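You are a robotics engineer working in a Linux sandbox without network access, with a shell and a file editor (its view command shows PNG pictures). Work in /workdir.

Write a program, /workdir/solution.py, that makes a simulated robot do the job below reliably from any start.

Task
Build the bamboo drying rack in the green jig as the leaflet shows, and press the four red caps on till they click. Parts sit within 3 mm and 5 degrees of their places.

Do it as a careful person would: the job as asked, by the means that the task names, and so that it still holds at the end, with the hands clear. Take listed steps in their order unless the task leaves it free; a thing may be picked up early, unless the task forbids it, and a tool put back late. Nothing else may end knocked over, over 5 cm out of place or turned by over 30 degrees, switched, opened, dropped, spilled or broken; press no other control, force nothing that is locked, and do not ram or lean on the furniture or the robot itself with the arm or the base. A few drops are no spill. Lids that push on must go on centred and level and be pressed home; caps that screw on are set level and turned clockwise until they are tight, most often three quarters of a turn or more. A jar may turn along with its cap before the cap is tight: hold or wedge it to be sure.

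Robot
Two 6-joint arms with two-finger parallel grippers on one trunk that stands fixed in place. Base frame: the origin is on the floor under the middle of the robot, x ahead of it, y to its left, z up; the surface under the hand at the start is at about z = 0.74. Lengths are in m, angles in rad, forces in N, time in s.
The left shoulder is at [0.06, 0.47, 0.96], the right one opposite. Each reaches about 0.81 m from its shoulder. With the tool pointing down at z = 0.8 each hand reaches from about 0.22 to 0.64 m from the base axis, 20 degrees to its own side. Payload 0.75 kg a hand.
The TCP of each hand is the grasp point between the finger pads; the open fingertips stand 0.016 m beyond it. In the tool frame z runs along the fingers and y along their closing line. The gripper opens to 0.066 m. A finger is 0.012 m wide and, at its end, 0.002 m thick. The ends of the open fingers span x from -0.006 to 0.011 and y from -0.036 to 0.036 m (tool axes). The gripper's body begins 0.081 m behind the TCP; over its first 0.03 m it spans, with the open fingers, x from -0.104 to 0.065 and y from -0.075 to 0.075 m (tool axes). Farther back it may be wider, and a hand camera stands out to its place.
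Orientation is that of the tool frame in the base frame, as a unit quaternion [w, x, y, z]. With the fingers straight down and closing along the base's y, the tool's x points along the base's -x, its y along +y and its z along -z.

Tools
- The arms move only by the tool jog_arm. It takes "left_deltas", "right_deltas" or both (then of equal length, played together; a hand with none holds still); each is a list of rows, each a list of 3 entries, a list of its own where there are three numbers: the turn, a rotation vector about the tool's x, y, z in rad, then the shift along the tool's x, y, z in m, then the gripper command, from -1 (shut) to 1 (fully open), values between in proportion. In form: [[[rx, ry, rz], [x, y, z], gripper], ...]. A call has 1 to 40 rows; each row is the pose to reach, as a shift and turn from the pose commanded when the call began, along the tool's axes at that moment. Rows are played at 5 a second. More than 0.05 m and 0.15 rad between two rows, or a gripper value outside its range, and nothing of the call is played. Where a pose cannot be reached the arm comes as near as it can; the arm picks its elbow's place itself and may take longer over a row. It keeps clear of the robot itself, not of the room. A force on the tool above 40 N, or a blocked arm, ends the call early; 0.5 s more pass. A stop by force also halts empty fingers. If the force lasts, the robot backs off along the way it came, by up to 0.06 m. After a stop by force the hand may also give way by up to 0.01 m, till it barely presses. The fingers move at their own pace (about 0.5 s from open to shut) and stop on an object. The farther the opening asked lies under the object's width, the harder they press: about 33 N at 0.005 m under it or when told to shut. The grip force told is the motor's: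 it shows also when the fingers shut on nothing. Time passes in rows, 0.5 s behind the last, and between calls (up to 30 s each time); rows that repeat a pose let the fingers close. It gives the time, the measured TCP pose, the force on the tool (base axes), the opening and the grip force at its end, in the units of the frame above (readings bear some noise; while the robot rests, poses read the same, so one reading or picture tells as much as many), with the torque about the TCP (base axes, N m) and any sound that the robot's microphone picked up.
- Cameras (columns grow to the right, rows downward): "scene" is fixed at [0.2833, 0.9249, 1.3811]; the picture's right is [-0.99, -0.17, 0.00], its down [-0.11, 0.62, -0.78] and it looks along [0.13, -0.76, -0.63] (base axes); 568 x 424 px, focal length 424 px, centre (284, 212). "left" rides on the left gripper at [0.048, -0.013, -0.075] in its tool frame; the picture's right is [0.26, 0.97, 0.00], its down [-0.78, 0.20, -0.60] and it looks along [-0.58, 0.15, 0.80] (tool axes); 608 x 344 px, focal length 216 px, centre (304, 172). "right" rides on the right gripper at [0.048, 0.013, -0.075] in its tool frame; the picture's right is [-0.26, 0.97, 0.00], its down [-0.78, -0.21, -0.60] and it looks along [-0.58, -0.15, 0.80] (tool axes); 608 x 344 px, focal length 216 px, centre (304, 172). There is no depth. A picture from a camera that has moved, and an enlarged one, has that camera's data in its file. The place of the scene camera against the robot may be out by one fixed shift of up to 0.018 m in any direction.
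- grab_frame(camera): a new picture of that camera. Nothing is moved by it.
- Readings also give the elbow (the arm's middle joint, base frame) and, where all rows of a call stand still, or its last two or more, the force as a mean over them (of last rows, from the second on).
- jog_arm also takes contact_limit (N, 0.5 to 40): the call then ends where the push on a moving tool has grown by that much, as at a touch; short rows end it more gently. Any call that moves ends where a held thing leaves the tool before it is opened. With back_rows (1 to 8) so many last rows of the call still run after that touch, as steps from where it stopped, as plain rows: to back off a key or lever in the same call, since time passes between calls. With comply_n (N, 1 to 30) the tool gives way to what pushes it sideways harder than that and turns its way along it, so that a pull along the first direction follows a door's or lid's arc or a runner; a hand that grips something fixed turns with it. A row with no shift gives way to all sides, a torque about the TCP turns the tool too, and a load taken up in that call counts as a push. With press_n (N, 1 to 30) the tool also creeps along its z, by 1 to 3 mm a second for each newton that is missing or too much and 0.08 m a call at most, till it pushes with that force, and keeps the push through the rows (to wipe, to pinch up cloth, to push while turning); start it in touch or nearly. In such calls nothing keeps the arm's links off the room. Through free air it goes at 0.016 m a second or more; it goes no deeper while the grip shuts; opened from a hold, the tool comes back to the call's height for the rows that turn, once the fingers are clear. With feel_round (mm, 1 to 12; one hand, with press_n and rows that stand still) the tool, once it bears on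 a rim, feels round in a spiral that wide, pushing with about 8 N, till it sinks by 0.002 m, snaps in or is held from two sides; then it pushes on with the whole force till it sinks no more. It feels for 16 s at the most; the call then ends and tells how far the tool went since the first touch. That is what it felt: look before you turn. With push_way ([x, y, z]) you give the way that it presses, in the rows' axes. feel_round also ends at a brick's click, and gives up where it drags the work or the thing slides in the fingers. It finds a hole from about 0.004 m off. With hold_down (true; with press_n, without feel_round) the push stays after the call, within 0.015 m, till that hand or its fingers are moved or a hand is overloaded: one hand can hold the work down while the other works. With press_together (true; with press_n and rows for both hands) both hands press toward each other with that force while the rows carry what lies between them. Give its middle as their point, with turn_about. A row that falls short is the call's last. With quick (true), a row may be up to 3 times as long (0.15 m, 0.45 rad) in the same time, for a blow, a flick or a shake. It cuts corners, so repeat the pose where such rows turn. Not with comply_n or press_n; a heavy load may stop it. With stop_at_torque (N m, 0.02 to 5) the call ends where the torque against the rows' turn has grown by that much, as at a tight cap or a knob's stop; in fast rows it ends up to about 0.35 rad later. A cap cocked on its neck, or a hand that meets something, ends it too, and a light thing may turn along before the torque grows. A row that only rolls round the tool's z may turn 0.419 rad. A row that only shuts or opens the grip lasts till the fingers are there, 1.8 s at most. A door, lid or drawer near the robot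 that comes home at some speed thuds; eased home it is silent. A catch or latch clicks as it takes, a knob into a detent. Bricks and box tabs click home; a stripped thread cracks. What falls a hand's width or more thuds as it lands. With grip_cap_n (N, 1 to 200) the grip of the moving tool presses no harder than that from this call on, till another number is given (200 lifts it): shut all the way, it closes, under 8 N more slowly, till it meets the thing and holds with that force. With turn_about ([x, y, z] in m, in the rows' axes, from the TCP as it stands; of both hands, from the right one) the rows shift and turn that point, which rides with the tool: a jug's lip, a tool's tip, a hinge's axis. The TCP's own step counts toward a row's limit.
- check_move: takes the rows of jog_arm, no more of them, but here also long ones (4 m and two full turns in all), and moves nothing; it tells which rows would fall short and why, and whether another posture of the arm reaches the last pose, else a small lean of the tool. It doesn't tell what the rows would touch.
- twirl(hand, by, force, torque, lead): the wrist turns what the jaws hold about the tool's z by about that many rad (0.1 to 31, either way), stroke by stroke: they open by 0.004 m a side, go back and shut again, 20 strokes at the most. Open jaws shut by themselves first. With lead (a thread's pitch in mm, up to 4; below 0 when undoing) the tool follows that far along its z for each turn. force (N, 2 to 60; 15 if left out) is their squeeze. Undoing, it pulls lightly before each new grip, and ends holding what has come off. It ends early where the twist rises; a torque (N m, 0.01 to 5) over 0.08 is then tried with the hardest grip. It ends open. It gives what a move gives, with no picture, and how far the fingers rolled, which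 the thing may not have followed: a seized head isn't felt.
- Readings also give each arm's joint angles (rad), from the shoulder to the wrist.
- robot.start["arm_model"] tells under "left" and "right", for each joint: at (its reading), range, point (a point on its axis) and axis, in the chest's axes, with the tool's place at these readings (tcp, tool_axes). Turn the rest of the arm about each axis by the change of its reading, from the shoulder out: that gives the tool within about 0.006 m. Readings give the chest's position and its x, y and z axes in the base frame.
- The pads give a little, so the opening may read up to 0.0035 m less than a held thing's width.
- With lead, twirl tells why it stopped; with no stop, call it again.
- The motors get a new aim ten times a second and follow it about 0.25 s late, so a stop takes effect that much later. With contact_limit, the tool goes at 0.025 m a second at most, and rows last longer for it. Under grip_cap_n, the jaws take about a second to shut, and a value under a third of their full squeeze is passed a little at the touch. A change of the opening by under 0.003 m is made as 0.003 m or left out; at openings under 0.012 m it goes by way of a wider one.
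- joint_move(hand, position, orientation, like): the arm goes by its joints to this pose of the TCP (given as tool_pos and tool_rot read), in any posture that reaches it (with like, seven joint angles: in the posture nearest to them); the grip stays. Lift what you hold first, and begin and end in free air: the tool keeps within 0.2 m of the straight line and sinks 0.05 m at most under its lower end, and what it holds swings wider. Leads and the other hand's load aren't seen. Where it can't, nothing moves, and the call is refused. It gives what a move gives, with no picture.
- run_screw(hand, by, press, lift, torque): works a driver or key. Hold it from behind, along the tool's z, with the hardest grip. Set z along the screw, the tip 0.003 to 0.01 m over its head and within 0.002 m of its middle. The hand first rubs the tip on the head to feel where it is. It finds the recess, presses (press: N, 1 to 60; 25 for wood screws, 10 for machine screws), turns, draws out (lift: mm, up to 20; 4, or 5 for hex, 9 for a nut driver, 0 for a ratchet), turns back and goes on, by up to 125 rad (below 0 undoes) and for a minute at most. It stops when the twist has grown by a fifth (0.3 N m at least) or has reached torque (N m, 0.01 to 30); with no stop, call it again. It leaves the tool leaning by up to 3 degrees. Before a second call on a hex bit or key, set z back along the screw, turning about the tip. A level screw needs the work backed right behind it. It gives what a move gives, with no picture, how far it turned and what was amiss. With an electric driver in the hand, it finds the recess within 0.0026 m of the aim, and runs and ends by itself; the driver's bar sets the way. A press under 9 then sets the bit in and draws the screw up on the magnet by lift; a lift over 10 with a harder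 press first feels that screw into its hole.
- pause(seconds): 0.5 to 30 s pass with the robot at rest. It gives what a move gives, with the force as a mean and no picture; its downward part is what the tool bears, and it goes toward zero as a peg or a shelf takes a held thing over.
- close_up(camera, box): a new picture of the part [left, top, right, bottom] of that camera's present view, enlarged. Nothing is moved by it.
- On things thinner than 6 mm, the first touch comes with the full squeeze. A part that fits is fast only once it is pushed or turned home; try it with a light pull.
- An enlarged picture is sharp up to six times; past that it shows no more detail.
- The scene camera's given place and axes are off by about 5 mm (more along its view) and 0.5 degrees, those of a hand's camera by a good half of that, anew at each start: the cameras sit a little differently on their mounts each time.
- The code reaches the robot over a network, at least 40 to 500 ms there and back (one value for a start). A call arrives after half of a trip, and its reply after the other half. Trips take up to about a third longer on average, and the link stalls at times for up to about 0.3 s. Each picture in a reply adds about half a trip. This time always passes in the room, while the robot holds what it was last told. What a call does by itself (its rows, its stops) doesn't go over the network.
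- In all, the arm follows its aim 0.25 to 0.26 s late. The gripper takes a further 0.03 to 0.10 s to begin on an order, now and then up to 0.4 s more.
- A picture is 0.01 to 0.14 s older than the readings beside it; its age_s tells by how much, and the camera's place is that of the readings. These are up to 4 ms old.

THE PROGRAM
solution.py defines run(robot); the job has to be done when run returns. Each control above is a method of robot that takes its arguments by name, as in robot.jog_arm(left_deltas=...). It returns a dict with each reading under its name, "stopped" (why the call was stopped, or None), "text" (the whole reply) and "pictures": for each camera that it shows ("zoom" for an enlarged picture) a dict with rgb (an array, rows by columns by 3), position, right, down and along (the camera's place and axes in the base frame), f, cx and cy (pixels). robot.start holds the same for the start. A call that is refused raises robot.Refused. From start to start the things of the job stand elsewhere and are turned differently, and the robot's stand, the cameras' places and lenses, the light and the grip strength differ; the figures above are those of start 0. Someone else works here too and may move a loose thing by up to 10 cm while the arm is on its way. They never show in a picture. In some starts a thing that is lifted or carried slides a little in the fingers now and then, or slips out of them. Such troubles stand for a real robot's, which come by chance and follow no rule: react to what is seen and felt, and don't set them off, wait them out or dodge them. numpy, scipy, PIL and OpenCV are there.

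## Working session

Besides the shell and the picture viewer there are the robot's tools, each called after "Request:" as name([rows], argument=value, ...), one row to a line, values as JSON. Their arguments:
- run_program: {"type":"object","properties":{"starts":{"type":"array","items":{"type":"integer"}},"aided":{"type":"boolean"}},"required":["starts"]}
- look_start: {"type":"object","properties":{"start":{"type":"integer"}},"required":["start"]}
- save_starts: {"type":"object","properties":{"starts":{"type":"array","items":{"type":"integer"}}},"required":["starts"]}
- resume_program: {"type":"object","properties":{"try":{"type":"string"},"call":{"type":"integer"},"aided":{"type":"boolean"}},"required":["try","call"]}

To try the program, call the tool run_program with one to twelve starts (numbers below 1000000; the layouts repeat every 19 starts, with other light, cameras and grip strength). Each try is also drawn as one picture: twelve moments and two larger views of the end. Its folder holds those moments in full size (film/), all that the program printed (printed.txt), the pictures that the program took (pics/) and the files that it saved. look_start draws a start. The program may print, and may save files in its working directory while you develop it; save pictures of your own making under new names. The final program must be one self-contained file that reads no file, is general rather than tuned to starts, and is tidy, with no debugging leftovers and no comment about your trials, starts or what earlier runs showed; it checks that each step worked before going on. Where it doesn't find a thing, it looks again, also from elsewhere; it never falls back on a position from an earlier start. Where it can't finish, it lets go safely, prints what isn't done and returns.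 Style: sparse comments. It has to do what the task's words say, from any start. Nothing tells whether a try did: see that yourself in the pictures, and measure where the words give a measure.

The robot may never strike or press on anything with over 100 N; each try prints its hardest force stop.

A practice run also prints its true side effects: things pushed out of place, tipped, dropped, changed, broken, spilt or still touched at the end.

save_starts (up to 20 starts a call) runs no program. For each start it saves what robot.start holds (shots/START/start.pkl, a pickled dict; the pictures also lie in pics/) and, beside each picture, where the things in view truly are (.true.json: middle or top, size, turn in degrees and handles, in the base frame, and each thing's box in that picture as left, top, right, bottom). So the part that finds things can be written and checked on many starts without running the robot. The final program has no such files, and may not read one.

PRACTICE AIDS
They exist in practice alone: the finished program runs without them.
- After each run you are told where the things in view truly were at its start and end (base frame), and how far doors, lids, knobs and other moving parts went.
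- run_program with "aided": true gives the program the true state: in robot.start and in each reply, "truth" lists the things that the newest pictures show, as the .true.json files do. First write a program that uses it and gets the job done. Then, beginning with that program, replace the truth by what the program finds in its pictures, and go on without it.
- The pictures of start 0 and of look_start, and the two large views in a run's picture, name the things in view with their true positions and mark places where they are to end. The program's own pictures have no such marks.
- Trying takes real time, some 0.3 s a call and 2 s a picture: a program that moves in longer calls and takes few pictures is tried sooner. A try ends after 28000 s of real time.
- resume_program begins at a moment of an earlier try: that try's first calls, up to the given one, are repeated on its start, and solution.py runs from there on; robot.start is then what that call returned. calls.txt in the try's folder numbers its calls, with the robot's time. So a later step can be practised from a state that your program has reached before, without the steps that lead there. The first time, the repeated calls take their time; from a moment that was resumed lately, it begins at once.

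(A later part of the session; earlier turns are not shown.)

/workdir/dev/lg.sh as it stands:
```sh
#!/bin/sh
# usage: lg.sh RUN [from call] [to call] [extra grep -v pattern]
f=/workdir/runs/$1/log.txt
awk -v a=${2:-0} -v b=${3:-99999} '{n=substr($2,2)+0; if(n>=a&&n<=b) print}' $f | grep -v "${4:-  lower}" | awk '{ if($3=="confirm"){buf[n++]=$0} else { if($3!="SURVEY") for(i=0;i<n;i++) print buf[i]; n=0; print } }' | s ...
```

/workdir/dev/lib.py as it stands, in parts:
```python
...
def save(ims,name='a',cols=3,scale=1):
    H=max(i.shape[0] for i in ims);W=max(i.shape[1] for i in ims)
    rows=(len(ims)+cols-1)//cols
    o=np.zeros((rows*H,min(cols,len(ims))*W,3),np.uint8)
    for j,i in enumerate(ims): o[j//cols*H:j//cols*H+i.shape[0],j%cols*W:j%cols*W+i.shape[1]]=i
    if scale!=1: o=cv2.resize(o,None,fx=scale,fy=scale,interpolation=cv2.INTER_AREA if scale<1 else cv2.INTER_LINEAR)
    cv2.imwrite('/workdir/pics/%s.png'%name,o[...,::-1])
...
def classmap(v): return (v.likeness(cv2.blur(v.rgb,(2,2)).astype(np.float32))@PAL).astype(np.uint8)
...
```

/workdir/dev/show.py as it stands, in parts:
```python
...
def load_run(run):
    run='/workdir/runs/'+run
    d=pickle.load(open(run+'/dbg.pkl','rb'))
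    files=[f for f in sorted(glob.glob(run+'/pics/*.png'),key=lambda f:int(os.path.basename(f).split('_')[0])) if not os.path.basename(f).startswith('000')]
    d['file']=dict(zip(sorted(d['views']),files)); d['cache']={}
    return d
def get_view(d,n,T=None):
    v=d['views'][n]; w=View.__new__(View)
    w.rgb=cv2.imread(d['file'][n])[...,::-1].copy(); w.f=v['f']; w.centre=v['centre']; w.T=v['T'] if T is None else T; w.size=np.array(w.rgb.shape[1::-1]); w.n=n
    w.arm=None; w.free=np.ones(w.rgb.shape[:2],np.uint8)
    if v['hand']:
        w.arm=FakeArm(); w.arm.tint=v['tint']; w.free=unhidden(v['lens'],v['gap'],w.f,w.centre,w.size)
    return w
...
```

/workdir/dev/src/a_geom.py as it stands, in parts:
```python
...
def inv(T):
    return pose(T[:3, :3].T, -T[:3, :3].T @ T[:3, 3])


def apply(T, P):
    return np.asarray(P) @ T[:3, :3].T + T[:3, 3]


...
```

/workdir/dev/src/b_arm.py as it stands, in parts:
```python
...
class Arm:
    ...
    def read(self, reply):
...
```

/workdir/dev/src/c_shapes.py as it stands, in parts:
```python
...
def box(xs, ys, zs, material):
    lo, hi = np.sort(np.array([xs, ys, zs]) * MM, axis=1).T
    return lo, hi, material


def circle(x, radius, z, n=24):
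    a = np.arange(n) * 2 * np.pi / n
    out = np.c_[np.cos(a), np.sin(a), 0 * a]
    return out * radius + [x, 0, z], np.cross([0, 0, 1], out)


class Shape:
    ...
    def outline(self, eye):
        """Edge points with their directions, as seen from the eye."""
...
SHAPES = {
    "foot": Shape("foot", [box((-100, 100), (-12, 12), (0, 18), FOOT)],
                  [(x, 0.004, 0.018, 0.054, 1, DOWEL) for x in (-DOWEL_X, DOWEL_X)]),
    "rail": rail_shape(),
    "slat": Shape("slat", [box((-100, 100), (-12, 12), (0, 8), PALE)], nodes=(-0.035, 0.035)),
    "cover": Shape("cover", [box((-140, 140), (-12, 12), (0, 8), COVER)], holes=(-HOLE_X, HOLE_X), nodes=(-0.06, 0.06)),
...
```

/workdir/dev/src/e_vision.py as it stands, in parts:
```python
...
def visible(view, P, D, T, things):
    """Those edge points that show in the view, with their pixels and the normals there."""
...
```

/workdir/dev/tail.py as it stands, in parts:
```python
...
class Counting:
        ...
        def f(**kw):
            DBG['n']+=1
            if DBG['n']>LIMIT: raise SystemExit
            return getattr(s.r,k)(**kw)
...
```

View /workdir/pics/a.png

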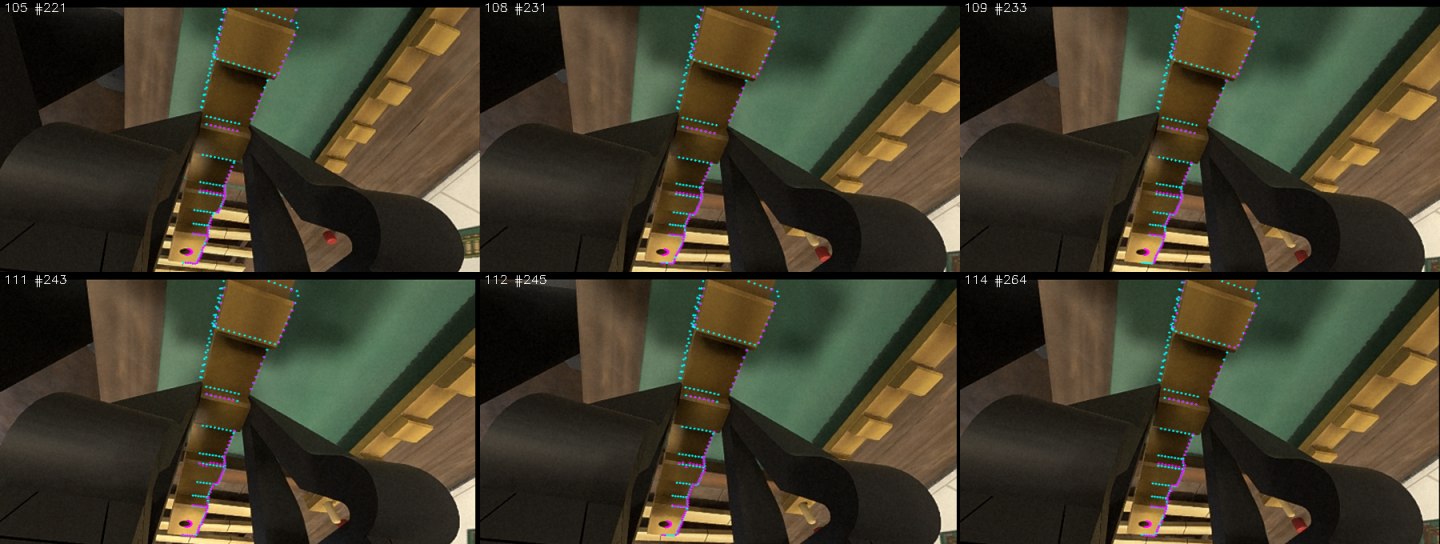

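```bash
cd /workdir && cat > dev/z.py <<'E'
exec(open('/workdir/dev/show.py').read().split("if __name__")[0])
def crop(view,shape,T,box,S,m=None,cm=False):
    im=(classmap(view) if cm else view.rgb)[box[1]:box[3],box[0]:box[2]]
    im=cv2.resize(np.clip(im*(1 if cm else 1.6),0,255).astype(np.uint8),None,fx=S,fy=S,interpolation=cv2.INTER_CUBIC)
    P,uv,n,s=visible(view,*shape.outline(apply(inv(T),view.T[:3,3])),T,[(shape,T)])
    for pts,c in ((uv,(0,255,255)),(m if m is not None else [],(255,0,255))):
        for p in pts: cv2.circle(im,tuple((((p-box[:2]+.5)*S-.5)*8).round().astype(int)),10,c,-1,cv2.LINE_AA,3)
    return im
E
python - <<'E'
exec(open('/workdir/dev/z.py').read())
ims=[]
for run,i in (('017_start11',105),('016_start1',154)):
    d=load_run(run); f=d['fits'][i]; n,T,_,_=f['views'][0]; v=get_view(d,n,T)
    ims.append(crop(v,SHAPES['rail'],f['T'],np.array([190,0,390,344]),2.4,f['matches'][0]))
    if i==105: ims.append(crop(v,SHAPES['rail'],f['T'],np.array([190,0,390,344]),2.4,f['matches'][0],True))
save(ims)
E
```

```text
(no output)
```

View /workdir/pics/a.png

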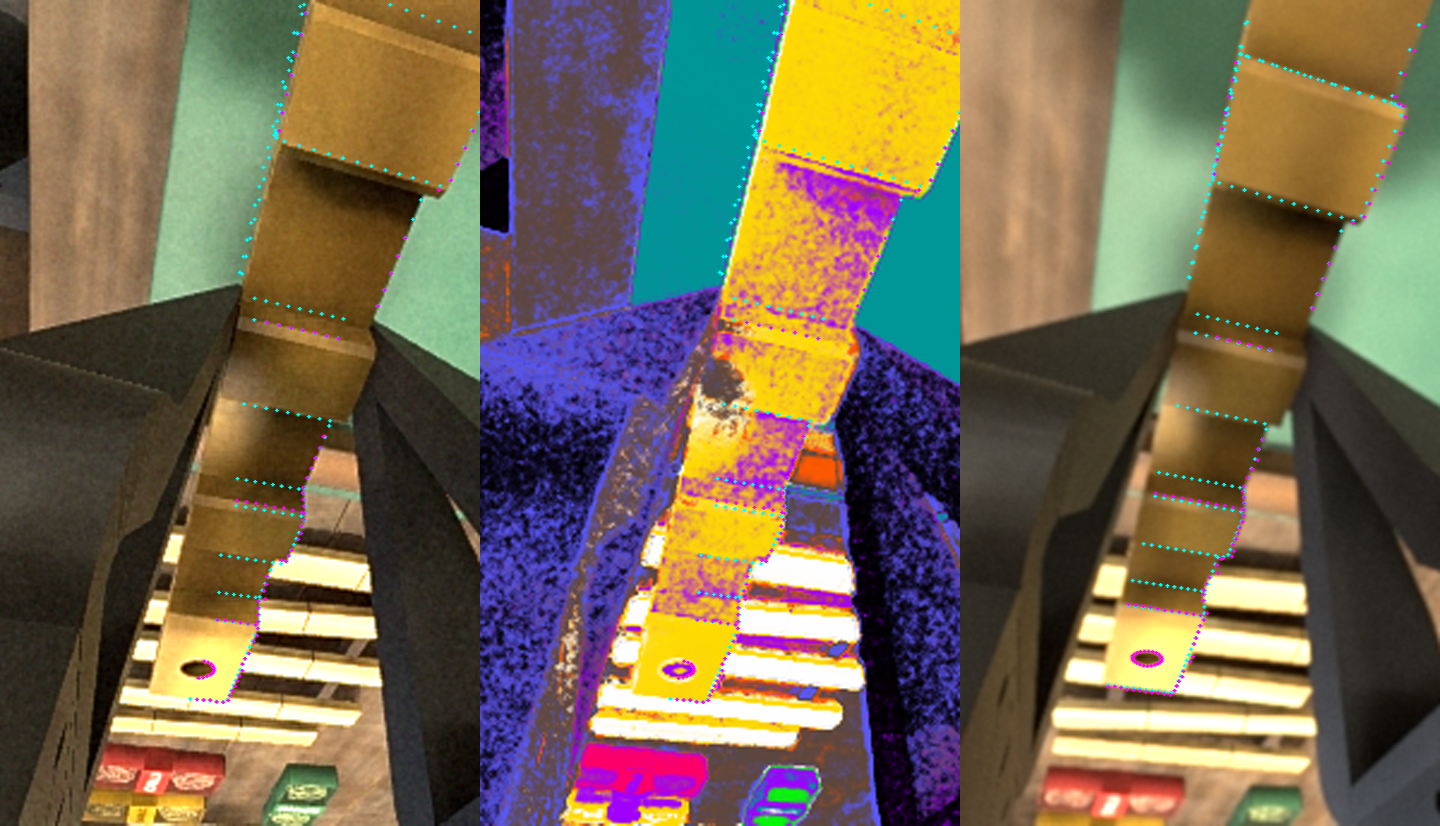

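```bash
cd /workdir && dev/lg.sh 017_start1 820 851 "pregrasp" | tail -19 | cut -c1-130; echo; dev/lg.sh 017_start1 925 1016 "  lower\|pregrasp" | cut -c1-140 | head -30
```

```text
#837 in_hand fit 238 [-0.2 -0.4 -0.4] mm [0.6 0.1 0. ] deg share 1.00 n 26 sd [0.4 0.9 1. 2.5 2.4 0.9]
#837 anchor [0.5 1.4 0.2] mm [-0. -0. -0.] deg
#837 lower [-3. 3.4 -33.6] [0.86, -0.51, 0.03] lag 4.1 free 3.3 F [1.9 -0.7 2.5]
#838 lower [-2.1 2.2 -27.6] [0.73, -0.49, -0.0] lag 4.1 free 3.3 F [1.8 -0.7 1.9]
#839 lower [-0.9 -0.3 -21.8] [0.08, 0.13, -0.14] lag 3.5 free 3.3 F [0.7 -1.2 2.8]
#840 lower [-0.2 -0.9 -18.2] [0.03, 0.17, -0.12] lag 3.0 free 3.3 F [2.6 -0.2 3.2]
#841 lower [0.4 -1.1 -15.3] [-0.07, -0.09, -0.24] lag 2.0 free 3.3 F [-0.3 0.7 2.9]
#842 lower [1.1 -1. -14.4] [-0.14, -0.17, -0.22] lag 1.0 free 3.3 F [-1.8 2.3 2.4]
#843 lower [1.2 -0.8 -14.2] [-0.15, -0.19, -0.22] lag 0.8 free 3.3 F [-1. 1.3 1.5]
#844 lower [1.6 -0.6 -12.6] [-0.41, -0.22, 0.09] lag -0.8 free 3.3 F [-4. 3. 2.4]
#846 in_hand fit 240 [0.6 0.4 0.4] mm [-1. 0.1 0. ] deg share 1.00 n 25 sd [0.4 0.9 1. 2.6 2.4 0.9]
#846 PECK cap stirred left 5.2
#847 lower [-2.4 0.3 -2.1] [0.0, 0.0, 0.0] lag 3.8 free 6.5 F [0.7 -0.3 2.2]
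#848 lower [-2.4 0.4 1.7] [0.0, 0.0, 0.0] lag 3.0 free 6.5 F [-0.5 1.7 2.5]
#849 lower [-2.6 0.7 2.6] [0.0, 0.0, 0.0] lag 5.1 free 6.5 F [-0.9 1.1 5.8]
#850 lower [-3.6 1.1 3.2] [0.0, 0.0, 0.0] lag 7.6 free 6.5 F [-2.4 1.9 9.9]
#850 PECK cap 0 left -3.2
#851 TEXT None 
#851 press [3.3 -0.5 -3.6] lag 10.8 F [-3. 2.3 14.9] gap 17.8 heard: snap

#934 picked cap gap 18.0
#937 in_hand fit 249 [3.1 -0.8 -0.3] mm [0.2 1. 0. ] deg share 1.00 n 23 sd [0.9 0.6 1. 2.3 3.1 0.9]
#939 in_hand fit 250 [0.3 -0.3 -0.4] mm [0.2 0.7 0. ] deg share 1.00 n 23 sd [0.9 0.6 1. 2.4 3.1 0.9]
#939 anchor [-2.2 1.4 0.8] mm [-0. -0. 0.1] deg
#954 in_hand fit 252 [-0.9 0.2 0.7] mm [0.3 -0.3 -0. ] deg share 0.40 n 10 sd [1. 1. 1.2 2.8 3.4 0.9]
#954 PECK cap stirred left 12.9
#955 PECK cap 0 left 12.6
#957 in_hand fit 253 [-0.1 0.8 0.1] mm [-0.2 0.1 0. ] deg share 0.55 n 12 sd [1. 0.7 1. 2.4 3.4 0.9]
#957 anchor [-2.1 1.7 1.8] mm [0.1 -0.1 0. ] deg
#970 in_hand fit 255 [-1.9 1.3 1.5] mm [-0.1 0.1 0. ] deg share 0.46 n 11 sd [1.2 0.9 1.2 2.6 3.4 0.9]
#970 PECK cap stirred left 12.9
#971 PECK cap 1 left 12.5
#973 in_hand fit 256 [-2.6 1.4 2.2] mm [-0.9 0.4 -0. ] deg share 0.54 n 13 sd [0.9 0.6 1. 2.4 3.3 0.9]
#973 anchor [-2.3 1.7 1.4] mm [0.1 -0. 0. ] deg
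#982 in_hand fit 258 [-1. -0.5 0.8] mm [0.2 0.1 0. ] deg share 0.39 n 9 sd [1. 0.9 1. 2.8 3.4 0.9]
#982 PECK cap stirred left 15.9
#983 PECK cap 2 left 14.7
#985 in_hand fit 259 [-0.3 1.4 0.6] mm [-0.7 0.3 -0. ] deg share 0.44 n 11 sd [1. 0.6 1. 2.4 3.4 0.9]
#985 anchor [-2.2 1.4 0.7] mm [-0. -0. 0.] deg
#992 in_hand fit 261 [2.7 -1.7 -1.4] mm [1.1 0.5 -0. ] deg share 0.50 n 11 sd [0.9 0.6 0.9 2.7 3.4 0.9]
#992 PECK cap stirred left 16.8
#993 PECK cap 3 left 16.1
#995 in_hand fit 262 [1.9 -0.2 -1.4] mm [2.3 2.6 0. ] deg share 0.61 n 14 sd [1.1 0.7 0.9 2.6 3.2 0.9]
#995 anchor [-2.4 1.5 0.4] mm [-0. 0. 0.2] deg
#1005 in_hand fit 264 [-2.1 2.2 1.2] mm [0.7 0. -0. ] deg share 0.46 n 12 sd [1. 0.7 0.9 2.8 3.3 0.9]
#1005 PECK cap stirred left 17.1
#1006 PECK cap 4 left 16.7
#1008 in_hand fit 265 [-0.8 0.4 0.7] mm [0.8 0.6 -0. ] deg share 0.42 n 11 sd [1. 0.7 0.9 2.8 3.2 0.9]
#1008 anchor [-2.2 1.9 1.5] mm [0. -0. 0.1] deg
```

```bash
cd /workdir && wc -l dev/src/* && cat dev/build.sh && cat dev/tail.py
```

```text
   98 dev/src/a_geom.py
  199 dev/src/b_arm.py
  156 dev/src/c_shapes.py
   39 dev/src/d_colour.py
  257 dev/src/e_vision.py
  121 dev/src/e_world.py
  177 dev/src/f_calib.py
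  123 dev/src/g_bench.py
  175 dev/src/h_plan.py
  310 dev/src/i_build.py
 1655 total
#!/bin/sh
cd /workdir && cat dev/src/*.py dev/tail.py > solution.py && sed -i "s/^LIMIT=2500/LIMIT=${1:-2500}/" solution.py && python -m py_compile solution.py


import pickle, time, traceback
np.set_printoptions(precision=1,suppress=True,linewidth=200)
DBG=dict(t=0,n=0,views=[],fits=[],stop=None)
def log(*a):
    DBG.setdefault('f',open('log.txt','a')).write('%6.1f #%d '%(DBG['t'],DBG['n'])+' '.join(str(x) for x in a)+'\n'); DBG['f'].flush()
def six(T):
    v=untwist(T); return '%s mm %s deg'%(v[:3]*1e3,v[3:]/DEG)
def where(T): return '%s yaw %.1f roll %.1f pitch %.1f'%(T[:3,3]*1e3,heading(T)/DEG,roll_of(T)/DEG,np.arcsin(T[2,0])/DEG)
def trace(kind,*a):
    if kind=='view':
        a[0].n=DBG['n']; DBG['views'].append(a[0])
    elif kind=='fit':
        f=a[0]; f.id=len(DBG['fits'])
        DBG['fits'].append(dict(T=f.T,share=f.share,pieces=[(s.name,o) for s,o in a[1]],views=[(v.n,v.T,v.f,v.centre) for v in a[2]],matches=[m[1].astype(np.float32) for m in a[3]],errors=a[4]))
    elif kind=='jog':
        r=a[1]; DBG['t']=r['t']
        extra=[l for l in r['text'].splitlines() if not l.startswith(('left_','right_','chest','t:'))]
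        if r['stopped'] or any('sound' in l or 'click' in l or 'thud' in l or 'hear' in l for l in extra): log('TEXT',r['stopped'],extra)
    elif kind in('played','short'):
        arm,r,path=a; d=untwist(inv(arm.command)@arm.fk(arm.q))
        if kind=='short' or (norm(d[:3])>0.03 and len(path)>3) or norm(d[3:])>0.08:
            log('OFF',arm.hand,six(inv(arm.command)@arm.fk(arm.q)),'q',arm.q.round(2).tolist(),'rows',len(path),[l for l in r['text'].splitlines() if not l.startswith(('left_','right_','chest','t:'))])
            DBG.setdefault('paths',{})[DBG['n']]=path
    elif kind=='adjust':
        e,r=a
        if len(e.sightings)>19: log('adjust',len(e.sightings),'cost %.0f'%r.cost,where(e.jig))
    elif kind=='confirm': log('confirm',a[0],'fit',a[1].id,where(a[1].T),'share %.2f shown %.2f colour %.2f'%(a[1].share,a[2],a[3]))
    elif kind=='survey': log('SURVEY',{k:len(a[0].loose(k)) for k in SHAPES})
    elif kind=='lower': log('  lower',a[1]*1e3,(a[2]/DEG).round(2).tolist(),'lag %.1f free %.1f'%(a[0].lag*1e3,a[3]),'F',a[0].force)
    elif kind=='wiggle': log('  wiggle',a[2]*1e3,six(inv(a[1])@a[0].tool),'lag %.1f'%(a[0].lag*1e3))
    elif kind=='slide': log('  slide',(a[0].tool[:3,3]-a[1][:3,3])*1e3,rotvec(a[0].tool[:3,:3]@a[1][:3,:3].T)/DEG,'lag %.1f'%(a[0].lag*1e3),'F',a[0].force)
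    elif kind=='seated': log('seated',a[1].kind,where(inv(a[2])@a[1].T),'lag %.1f'%(a[0].lag*1e3))
    elif kind=='peck': log('PECK',a[0],a[1],'left %.1f'%(a[2]*1e3))
    elif kind=='press': log('  press',(a[0].tool[:3,3]-a[1][:3,3])*1e3,'lag %.1f'%(a[0].lag*1e3),'F',a[0].force,'gap %.1f'%(a[0].gap*1e3),a[0].heard)
    elif kind=='pregrasp': log('pregrasp fit',a[1].id,six(inv(a[0].T)@a[1].T),'share %.2f shown %.2f colour %.2f'%(a[1].share,a[2],a[3]))
    elif kind=='picked': log('picked',a[1].kind,'gap %.1f'%(a[0].gap*1e3))
    elif kind=='in_hand': log('in_hand fit',a[1].id,six(inv(a[2])@a[3]),'share %.2f n %d'%(a[1].share,a[1].support),'sd',np.sqrt(np.diag(a[1].covariance))*np.repeat([1e3,1/DEG],3))
    elif kind=='anchor': log('anchor',six(inv(a[1])@a[0]@a[1]))
    elif kind=='verify': log('VERIFY',a[1].kind,a[1].placed,where(inv(a[0].jig@a[2])@a[1].T))
    elif kind=='way':
        w=a[1]
        if w: log('WAY',a[2],a[0].kind,where(a[0].T),w.arm.hand,'cost %.1f'%w.cost,'lean %.0f'%(np.arccos(-w.grip[2,2])/DEG),'at',w.grip[:3,3]*1e3,'open',w.opening,'->',where(w.end))
_print=print
def print(*a):
    log('PRINT',*a); _print('%.0f'%DBG['t'],*a)
class Counting:
    def __init__(s,r): s.r=r; s.start=r.start; s.Refused=r.Refused
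    def __getattr__(s,k):
        def f(**kw):
            DBG['n']+=1
            if DBG['n']>LIMIT: raise SystemExit
            return getattr(s.r,k)(**kw)
        return f
LIMIT=2500
_run=run
def run(robot):
    t0=time.process_time()
    try: _run(Counting(robot))
    except SystemExit: _print('call limit')
    except Exception: _print(traceback.format_exc()[-900:])
    _print('cpu %.0f'%(time.process_time()-t0))
    pickle.dump(dict(paths=DBG.get('paths'),fits=DBG['fits'],views={v.n:dict(f=v.f,centre=v.centre,T=v.T,gap=getattr(v,'gap',0),hand=v.arm.hand if v.arm else None,tint=v.arm.tint if v.arm else None,lens=v.arm.lens() if v.arm else None) for v in DBG['views']}),open('dbg.pkl','wb'))
```

```bash
cd /workdir && cat dev/src/i_build.py
```

```text
# ---------------------------------------------------------------- handling

# How far above its seat a part first meets what guides it in, and how near it has to be there in x and y.
ENTRY = {"foot": 0.006, "rail": 0.036, "slat": 0.008, "cover": 0.02, "cap": 0.012}
WITHIN = {"rail": (0.7 * MM, 0.7 * MM), "slat": (MM, 0.55 * MM), "cover": (0.7 * MM, 0.7 * MM), "cap": (0.6 * MM, 0.6 * MM)}
RUN_UP = 0.018
# A foot goes in with one corner first: that corner's x, y and z in mm, roll and pitch in degrees, push and weight in N.
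SLIDE = [(-2.5, -2.5, 1.5, 12, 2.3, 0, 0), (1.5, 1.5, 0, 12, 2.3, 0, 1.5), (1.5, 1.5, 0, 12, 1, 3.5, 2.5),
         (1, 1.5, 0, 0, 0, 2.5, 5), (0, 0, 0, 0, 0, 0, 4)]


class Builder(Planner):
    """Takes, carries and seats the parts."""

    def seats(self, kind):
        """Where the parts of that kind belong, in the jig's frame."""
        across = rz(np.pi / 2)
        return {
            "foot": [shift(y=y) for y in (-HOLE_X, HOLE_X)],
            "rail": [pose(across, (x, 0, 0.018)) for x in (DOWEL_X, -DOWEL_X)],
            "slat": [shift(0, k * NOTCH_PITCH, 0.026) for k in (2, 1, 0, -1, -2)],
            "cover": [pose(across, (x, 0, 0.034)) for x in (DOWEL_X, -DOWEL_X)],
            "cap": [shift(x, y, 0.042) for y in (HOLE_X, -HOLE_X) for x in (DOWEL_X, -DOWEL_X)],
        }[kind]

    def target(self, kind, seat):
        """The seat, moved to suit the parts under it as they really lie."""
        T = self.jig @ seat
        if kind == "foot":
            return T
        if kind == "slat":
            guides = [apply(rail.T, [k * NOTCH_PITCH, 0, 0.008]) for rail in self.placed("rail") for k in range(-2, 3)]
        else:
            guides = [apply(foot.T, [x, 0, 0.05]) for foot in self.placed("foot") for x in (-DOWEL_X, DOWEL_X)]
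        local = apply(inv(T), guides)
        if kind == "cap":
            return T @ shift(*local[norm(local[:, :2], axis=1).argmin(), :2])
        a, b = sorted(local[np.abs(local[:, 1]) < 0.02, :2].tolist())
        along = 0 if kind == "slat" else (a[0] + b[0]) / 2
        return T @ pose(rz(np.arctan2(b[1] - a[1], b[0] - a[0])), (along, (a[1] + b[1]) / 2, 0))

    def lower(self, arm, goal, entry=0.0, within=None):
        """Steers down to the entry above the goal, and lingers there until it is within so much in x and y.

        Ends at a touch; returns the height that is left."""
        free, lingered, asked, last = 0.8 + 1.2 / norm(arm.tool[:2, 3] - arm.shoulder[:2]), 0, 0.0, None
        for _ in range(60):
            tool = arm.tool
            miss, turn = goal[:3, 3] - tool[:3, 3], rotvec(goal[:3, :3] @ tool[:3, :3].T)
            left = -miss[2]
            trace("lower", arm, miss, turn, free)
            if asked and last - left > 0.7 * asked:
                free = max(free, min(arm.force[2], free + 0.7))
            elif last is not None and arm.force[2] > free + 2.5:
                break
            aligned = within is None or lingered > 10 or (np.abs(miss[:2]) + [0, 0.07 * abs(turn[2])] < within).all()
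            if left < entry + 0.5 * MM or within is not None and aligned and left < entry + 3 * MM:
                break
            asked, last = min(np.clip((left - entry) / 3, 1.5 * MM, 6 * MM), left + 0.3 * MM), left
            if not aligned and left < entry + 4 * MM:
                asked, lingered = 0, lingered + 1
            asked += np.clip(-arm.lag, 0, 4 * MM)
            arm.nudge(np.r_[0.6 * miss[:2], -asked], 0.6 * turn * (norm(turn) > 0.23 * DEG))
        return left

    def sink(self, arm, goal):
        """Goes straight down until it bears on something; returns the height that is left above the goal."""
        firm = 4 + 1.2 / norm(arm.tool[:2, 3] - arm.shoulder[:2])
        for _ in range(20):
            last = arm.tool[2, 3] - goal[2, 3]
            arm.nudge([0, 0, -np.clip(last / 2, 3 * MM, 6 * MM)])
            left = arm.tool[2, 3] - goal[2, 3]
            trace("lower", arm, goal[:3, 3] - arm.tool[:3, 3], np.zeros(3), firm)
            if left < -3 * MM or arm.force[2] > firm and last - left < 1.5 * MM:
                break
        return left

    def stir(self, arm, radius, depth, swing):
        """Circles a little while sinking, so that holes find their dowels."""
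        A, t = arm.command, np.arange(1, 25) / 24
        size = radius * np.minimum(1, 6 * np.minimum(t, 1 - t))
        arm.play([pose(rz(swing * r * np.sin(4 * np.pi * s)) @ A[:3, :3],
                       A[:3, 3] + [r * np.cos(6 * np.pi * s), r * np.sin(6 * np.pi * s), -depth * s]) for s, r in zip(t, size)])

    def check_hold(self, arm):
        if arm.gap < 0.003:
            raise Trouble(f"the {arm.hand} hand is empty")

    def check_place(self, arm, part):
        """Makes sure, from just above it, that the part still lies where it was measured."""
        view = arm.picture()
        spread = np.array([0.001, 0.002, 0.001, 0.02, 0.005, 0.01])
        fit = Fit(part.shape, part.T, [view], spread, nearby(self.things(part), part.T), (4, 2))
        shown, colour = resemblance([view], part.shape.core, part.shape.material, (part.shape, fit.T), [])
        trace("pregrasp", part, fit, shown, colour)
        if fit.share + colour < 0.8 or np.abs(apply(inv(part.T) @ fit.T, part.shape.core) - part.shape.core)[:, 1].max() > 0.0035:
            raise Trouble(f"a {part.kind} has been moved")

    def pick(self, part, way):
        """Takes the part and lifts it; returns its pose in the hand."""
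        arm = way.arm
        self.take_over(arm)
        arm.opening = way.opening
        self.travel(arm, shift(z=0.03 + part.shape.height / 2) @ as_gripped(part) @ way.grip, self.clear_height)
        self.check_place(arm, part)
        if self.lower(arm, as_gripped(part) @ way.grip) > 0.004:
            raise Trouble(f"the fingers did not get round a {part.kind}")
        arm.set_fingers(0)
        self.check_hold(arm)
        held = inv(arm.tool) @ part.T
        held[1, 3] -= apply(held, apply(inv(part.T), apply(arm.tool, [0, 0, 0.011])) * [1, 0, 0] + [0, 0, part.shape.height / 2])[1] * (part.kind != "foot" or arm.gap > 0.015)
        trace("picked", arm, part, held)
        arm.move(shift(z=self.clear_height - arm.tool[2, 3]) @ arm.tool, pace=0.02)
        return held

    def in_hand(self, arm, part, held, view):
        """Measures how the part lies between the fingers."""
        self.check_hold(arm)
        tool = view.tool()
        spread = np.array([0.003, 0.002, 0.002, 0.05, 0.06, 0.015])
        fit = Fit(part.shape, tool @ held, [view], spread, nearby(self.things(part), tool), (8, 4, 2, 1))
        trace("in_hand", part, fit, held, inv(tool) @ fit.T)
        if fit.share < 0.35:
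            raise Trouble(f"a {part.kind} has shifted in the hand")
        return inv(tool) @ fit.T

    def let_go(self, arm, opening=0.04):
        if arm.lag > 0.004:
            arm.nudge([0, 0, arm.lag - 0.003], rows=4)
        arm.set_fingers(opening)
        arm.move(shift(z=self.clear_height - arm.tool[2, 3]) @ arm.tool, pace=0.02)

    def lay_down(self, part, way, held):
        arm = way.arm
        self.travel(arm, shift(z=0.07) @ way.end @ way.grip, self.clear_height)
        held = self.in_hand(arm, part, held, arm.picture())
        flat = rolled(held, part.shape, -roll_of(way.end @ way.grip @ held)) if part.kind in THIN else held
        goal = way.end @ inv(flat)
        arm.move(shift(z=0.03) @ goal, pace=0.02)
        self.lower(arm, goal, 0.003)
        self.sink(arm, shift(z=-0.011) @ goal)
        part.T = arm.tool @ flat
        self.let_go(arm, way.opening)

    def sight(self, arm, part, held, end):
        """One picture tells how the part lies in the hand and where its seat is."""
        view = arm.picture()
        held = self.in_hand(arm, part, held, view)
        off = self.anchor(view, part, held=[(part.shape, view.tool() @ held)])
        trace("anchor", off, end)
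        return held, off

    def tipped(self, end, held, side):
        signs = np.array([1 if inv(held)[0, 3] > 0 else -1, side, 1])
        corner = signs * [SHAPES["foot"].length / 2, HALF_WIDTH, 0]
        return [end @ shift(*corner + signs * at * MM) @ pose(ry(signs[0] * pitch * DEG) @ rx(-side * roll * DEG))
                @ shift(*-corner) @ inv(held) for *at, roll, pitch, _, _ in SLIDE]

    def slide_in(self, arm, part, end, held):
        """Sets one corner of a foot into the pocket, slides it up to the walls and lays it flat."""
        side = min((-1, 1), key=lambda s: arm.effort(self.tipped(end, held, s)[0]))
        arm.move(shift(z=0.006 + RUN_UP) @ self.tipped(end, held, side)[0], pace=0.015)
        held, off = self.sight(arm, part, held, end)
        path = self.tipped(off @ end, held, side)
        self.lower(arm, path[0])
        toward = unit((path[1] - path[0])[:3, 3] * [1, 1, 0])
        for T, (*_, push, weight) in zip(path[1:], SLIDE[1:]):
            A, B = arm.command, arm.motor_pose(T, push * toward - [0, 0, weight])[0]
            arm.play([A @ twist(untwist(inv(A) @ B) * t) for t in (0.25, 0.5, 0.75, 1, 1)])
            trace("slide", arm, T)
        return held, off

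    def insert(self, arm, part, end, held):
        """Lowers the part into its seat; where it lands on the rim, lifts it and tries again."""
        kind, entry = part.kind, ENTRY[part.kind]
        for attempt, aside in enumerate((0, 0, 0.8, -0.8, 1.5, -1.5)):
            arm.move(shift(z=entry + RUN_UP) @ end @ inv(held), pace=0.01)
            held, off = self.sight(arm, part, held, end)
            goal = shift(y=aside * MM * (kind == "slat")) @ off @ end @ inv(held)
            self.lower(arm, goal, entry + 0.5 * MM, WITHIN[kind])
            if kind != "slat":
                self.stir(arm, (1.5 + 0.5 * attempt) * MM, 0.012, 0 if kind == "cap" else 5)
                before, held = held, self.in_hand(arm, part, held, arm.picture())
                trace("peck", kind, "stirred", arm.tool[2, 3] - goal[2, 3])
                if kind != "cap" and abs((inv(before) @ held)[2, 0]) > 1.5 * DEG:
                    continue
            left = self.sink(arm, goal)
            trace("peck", kind, attempt, left)
            if left < (entry - 3 * MM if kind == "cap" else 2.5 * MM):
                break
        return held, off

    def press(self, arm, goal):
        arm.heard = ""
        for _ in range(14):
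            arm.nudge([0, 0, -0.004], rows=2)
            trace("press", arm, goal)
            if "click" in arm.heard:
                break

    def seat(self, part, way, held):
        arm = way.arm
        self.travel(arm, shift(z=ENTRY[part.kind] + 0.05) @ way.end @ inv(held), self.clear_height)
        held = self.in_hand(arm, part, held, arm.picture())
        held, off = (self.slide_in if part.kind == "foot" else self.insert)(arm, part, way.end, held)
        if part.kind == "cap":
            self.press(arm, off @ way.end @ inv(held))
        part.T = inv(off) @ arm.tool @ held
        trace("seated", arm, part, way.end)
        self.let_go(arm)

    def sits(self, part, seat):
        T = inv(self.jig @ seat) @ part.T
        x, y, z = np.abs(T[:3, 3])
        if part.kind == "cap":
            return max(x, y, z) < 3 * MM
        half = part.shape.length / 2
        return (x < (2 if part.kind == "slat" else 3) * MM and y + half * abs(T[1, 0]) < 3.5 * MM and z < 3.2 * MM
                and half * abs(T[2, 0]) < 1.9 * MM and abs(roll_of(T)) < 7 * DEG)

    def verify(self, arm, part, seat):
        left_at = part.T
        part.T = min(variants(part.kind, self.jig @ seat), key=lambda T: norm(T - left_at))
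        views = self.views_of(arm, part)
        for view in views:
            self.anchor(view, part)
        self.measure(part, views, left_at)
        part.placed = self.sits(part, seat)
        trace("verify", self, part, seat)
        if part.placed and part.kind in ("rail", "slat"):
            for under in self.placed("foot") + self.placed("rail"):
                spread = np.array([0.7 * MM, 0.7 * MM, 0.2 * MM, 0.002, 0.001, 0.004])
                under.T = Fit(under.shape, under.T, views, spread, nearby(self.things(under), under.T), (2, 1)).T

    def choose(self, kind, target):
        for wide in (None, False, True):
            if wide is not None:
                self.survey(wide)
            if self.loose(kind):
                ways = [(self.direct(part, target), part) for part in self.loose(kind)]
                return min(ways, key=lambda w: w[0].cost if w[0] else 100 + norm(w[1].middle - target[:3, 3]))
        raise Missing(f"no {kind} was found")

    def step(self, kind, seat):
        """Brings one part a step nearer to the seat; true once it sits there."""
        target = self.target(kind, seat)
        way, part = self.choose(kind, target)
        arm = way.arm if way else min(self.arms.values(), key=lambda a: norm(a.shoulder - part.middle))
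        views = self.views_of(arm, part, heading(part.T @ way.grip) + np.pi if way else None)
        self.measure(part, views)
        extra = self.clutter(part, views)
        way = self.direct(part, target, extra)
        trace("way", part, way, "direct")
        if way:
            self.seat(part, way, self.pick(part, way))
            self.verify(way.arm, part, seat)
            return part.placed
        way = self.relay(part, self.rests(part), target, extra)
        for around in (np.array([self.jig[0, 3], 0]), part.middle[:2]):
            way = way or self.relay(part, self.bare_spots(part, around), target, extra)
        trace("way", part, way, "relay")
        if way is None:
            raise Trouble(f"a {kind} is out of reach")
        self.lay_down(part, way, self.pick(part, way))
        return False

    def free_hands(self):
        """Sets down whatever is still held, opens both hands and raises them."""
        for arm in self.arms.values():
            for _ in range(3):
                try:
                    if arm.opening == 0 and arm.gap > 0.003:
                        self.lower(arm, shift(z=self.table + 0.012 - arm.tool[2, 3]) @ arm.tool)
                    if arm.opening == 0:
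                        arm.set_fingers(0.04)
                    if arm.tool[2, 3] < self.clear_height - 0.02:
                        arm.nudge([0, 0, self.clear_height - arm.command[2, 3]], rows=8)
                    break
                except Trouble as trouble:
                    print(trouble)

    def install(self, kind, seat):
        for _ in range(10):
            try:
                if self.step(kind, seat):
                    return
            except Trouble as trouble:
                print(trouble)
                self.free_hands()
                self.survey()
        raise Missing(f"a {kind} could not be seated")


def run(robot):
    builder = Builder(robot)
    jobs = [(kind, seat) for kind in SHAPES for seat in builder.seats(kind)]
    try:
        builder.find_jig()
        builder.calibrate()
        builder.survey()
        while jobs:
            builder.install(*jobs[0])
            jobs.pop(0)
    except (Trouble, Missing, robot.Refused) as trouble:
        print(f"Stopped: {trouble}. Not done: {', '.join(kind for kind, _ in jobs)}.")
        builder.free_hands()
    for arm in builder.arms.values():
        builder.park(arm)
```

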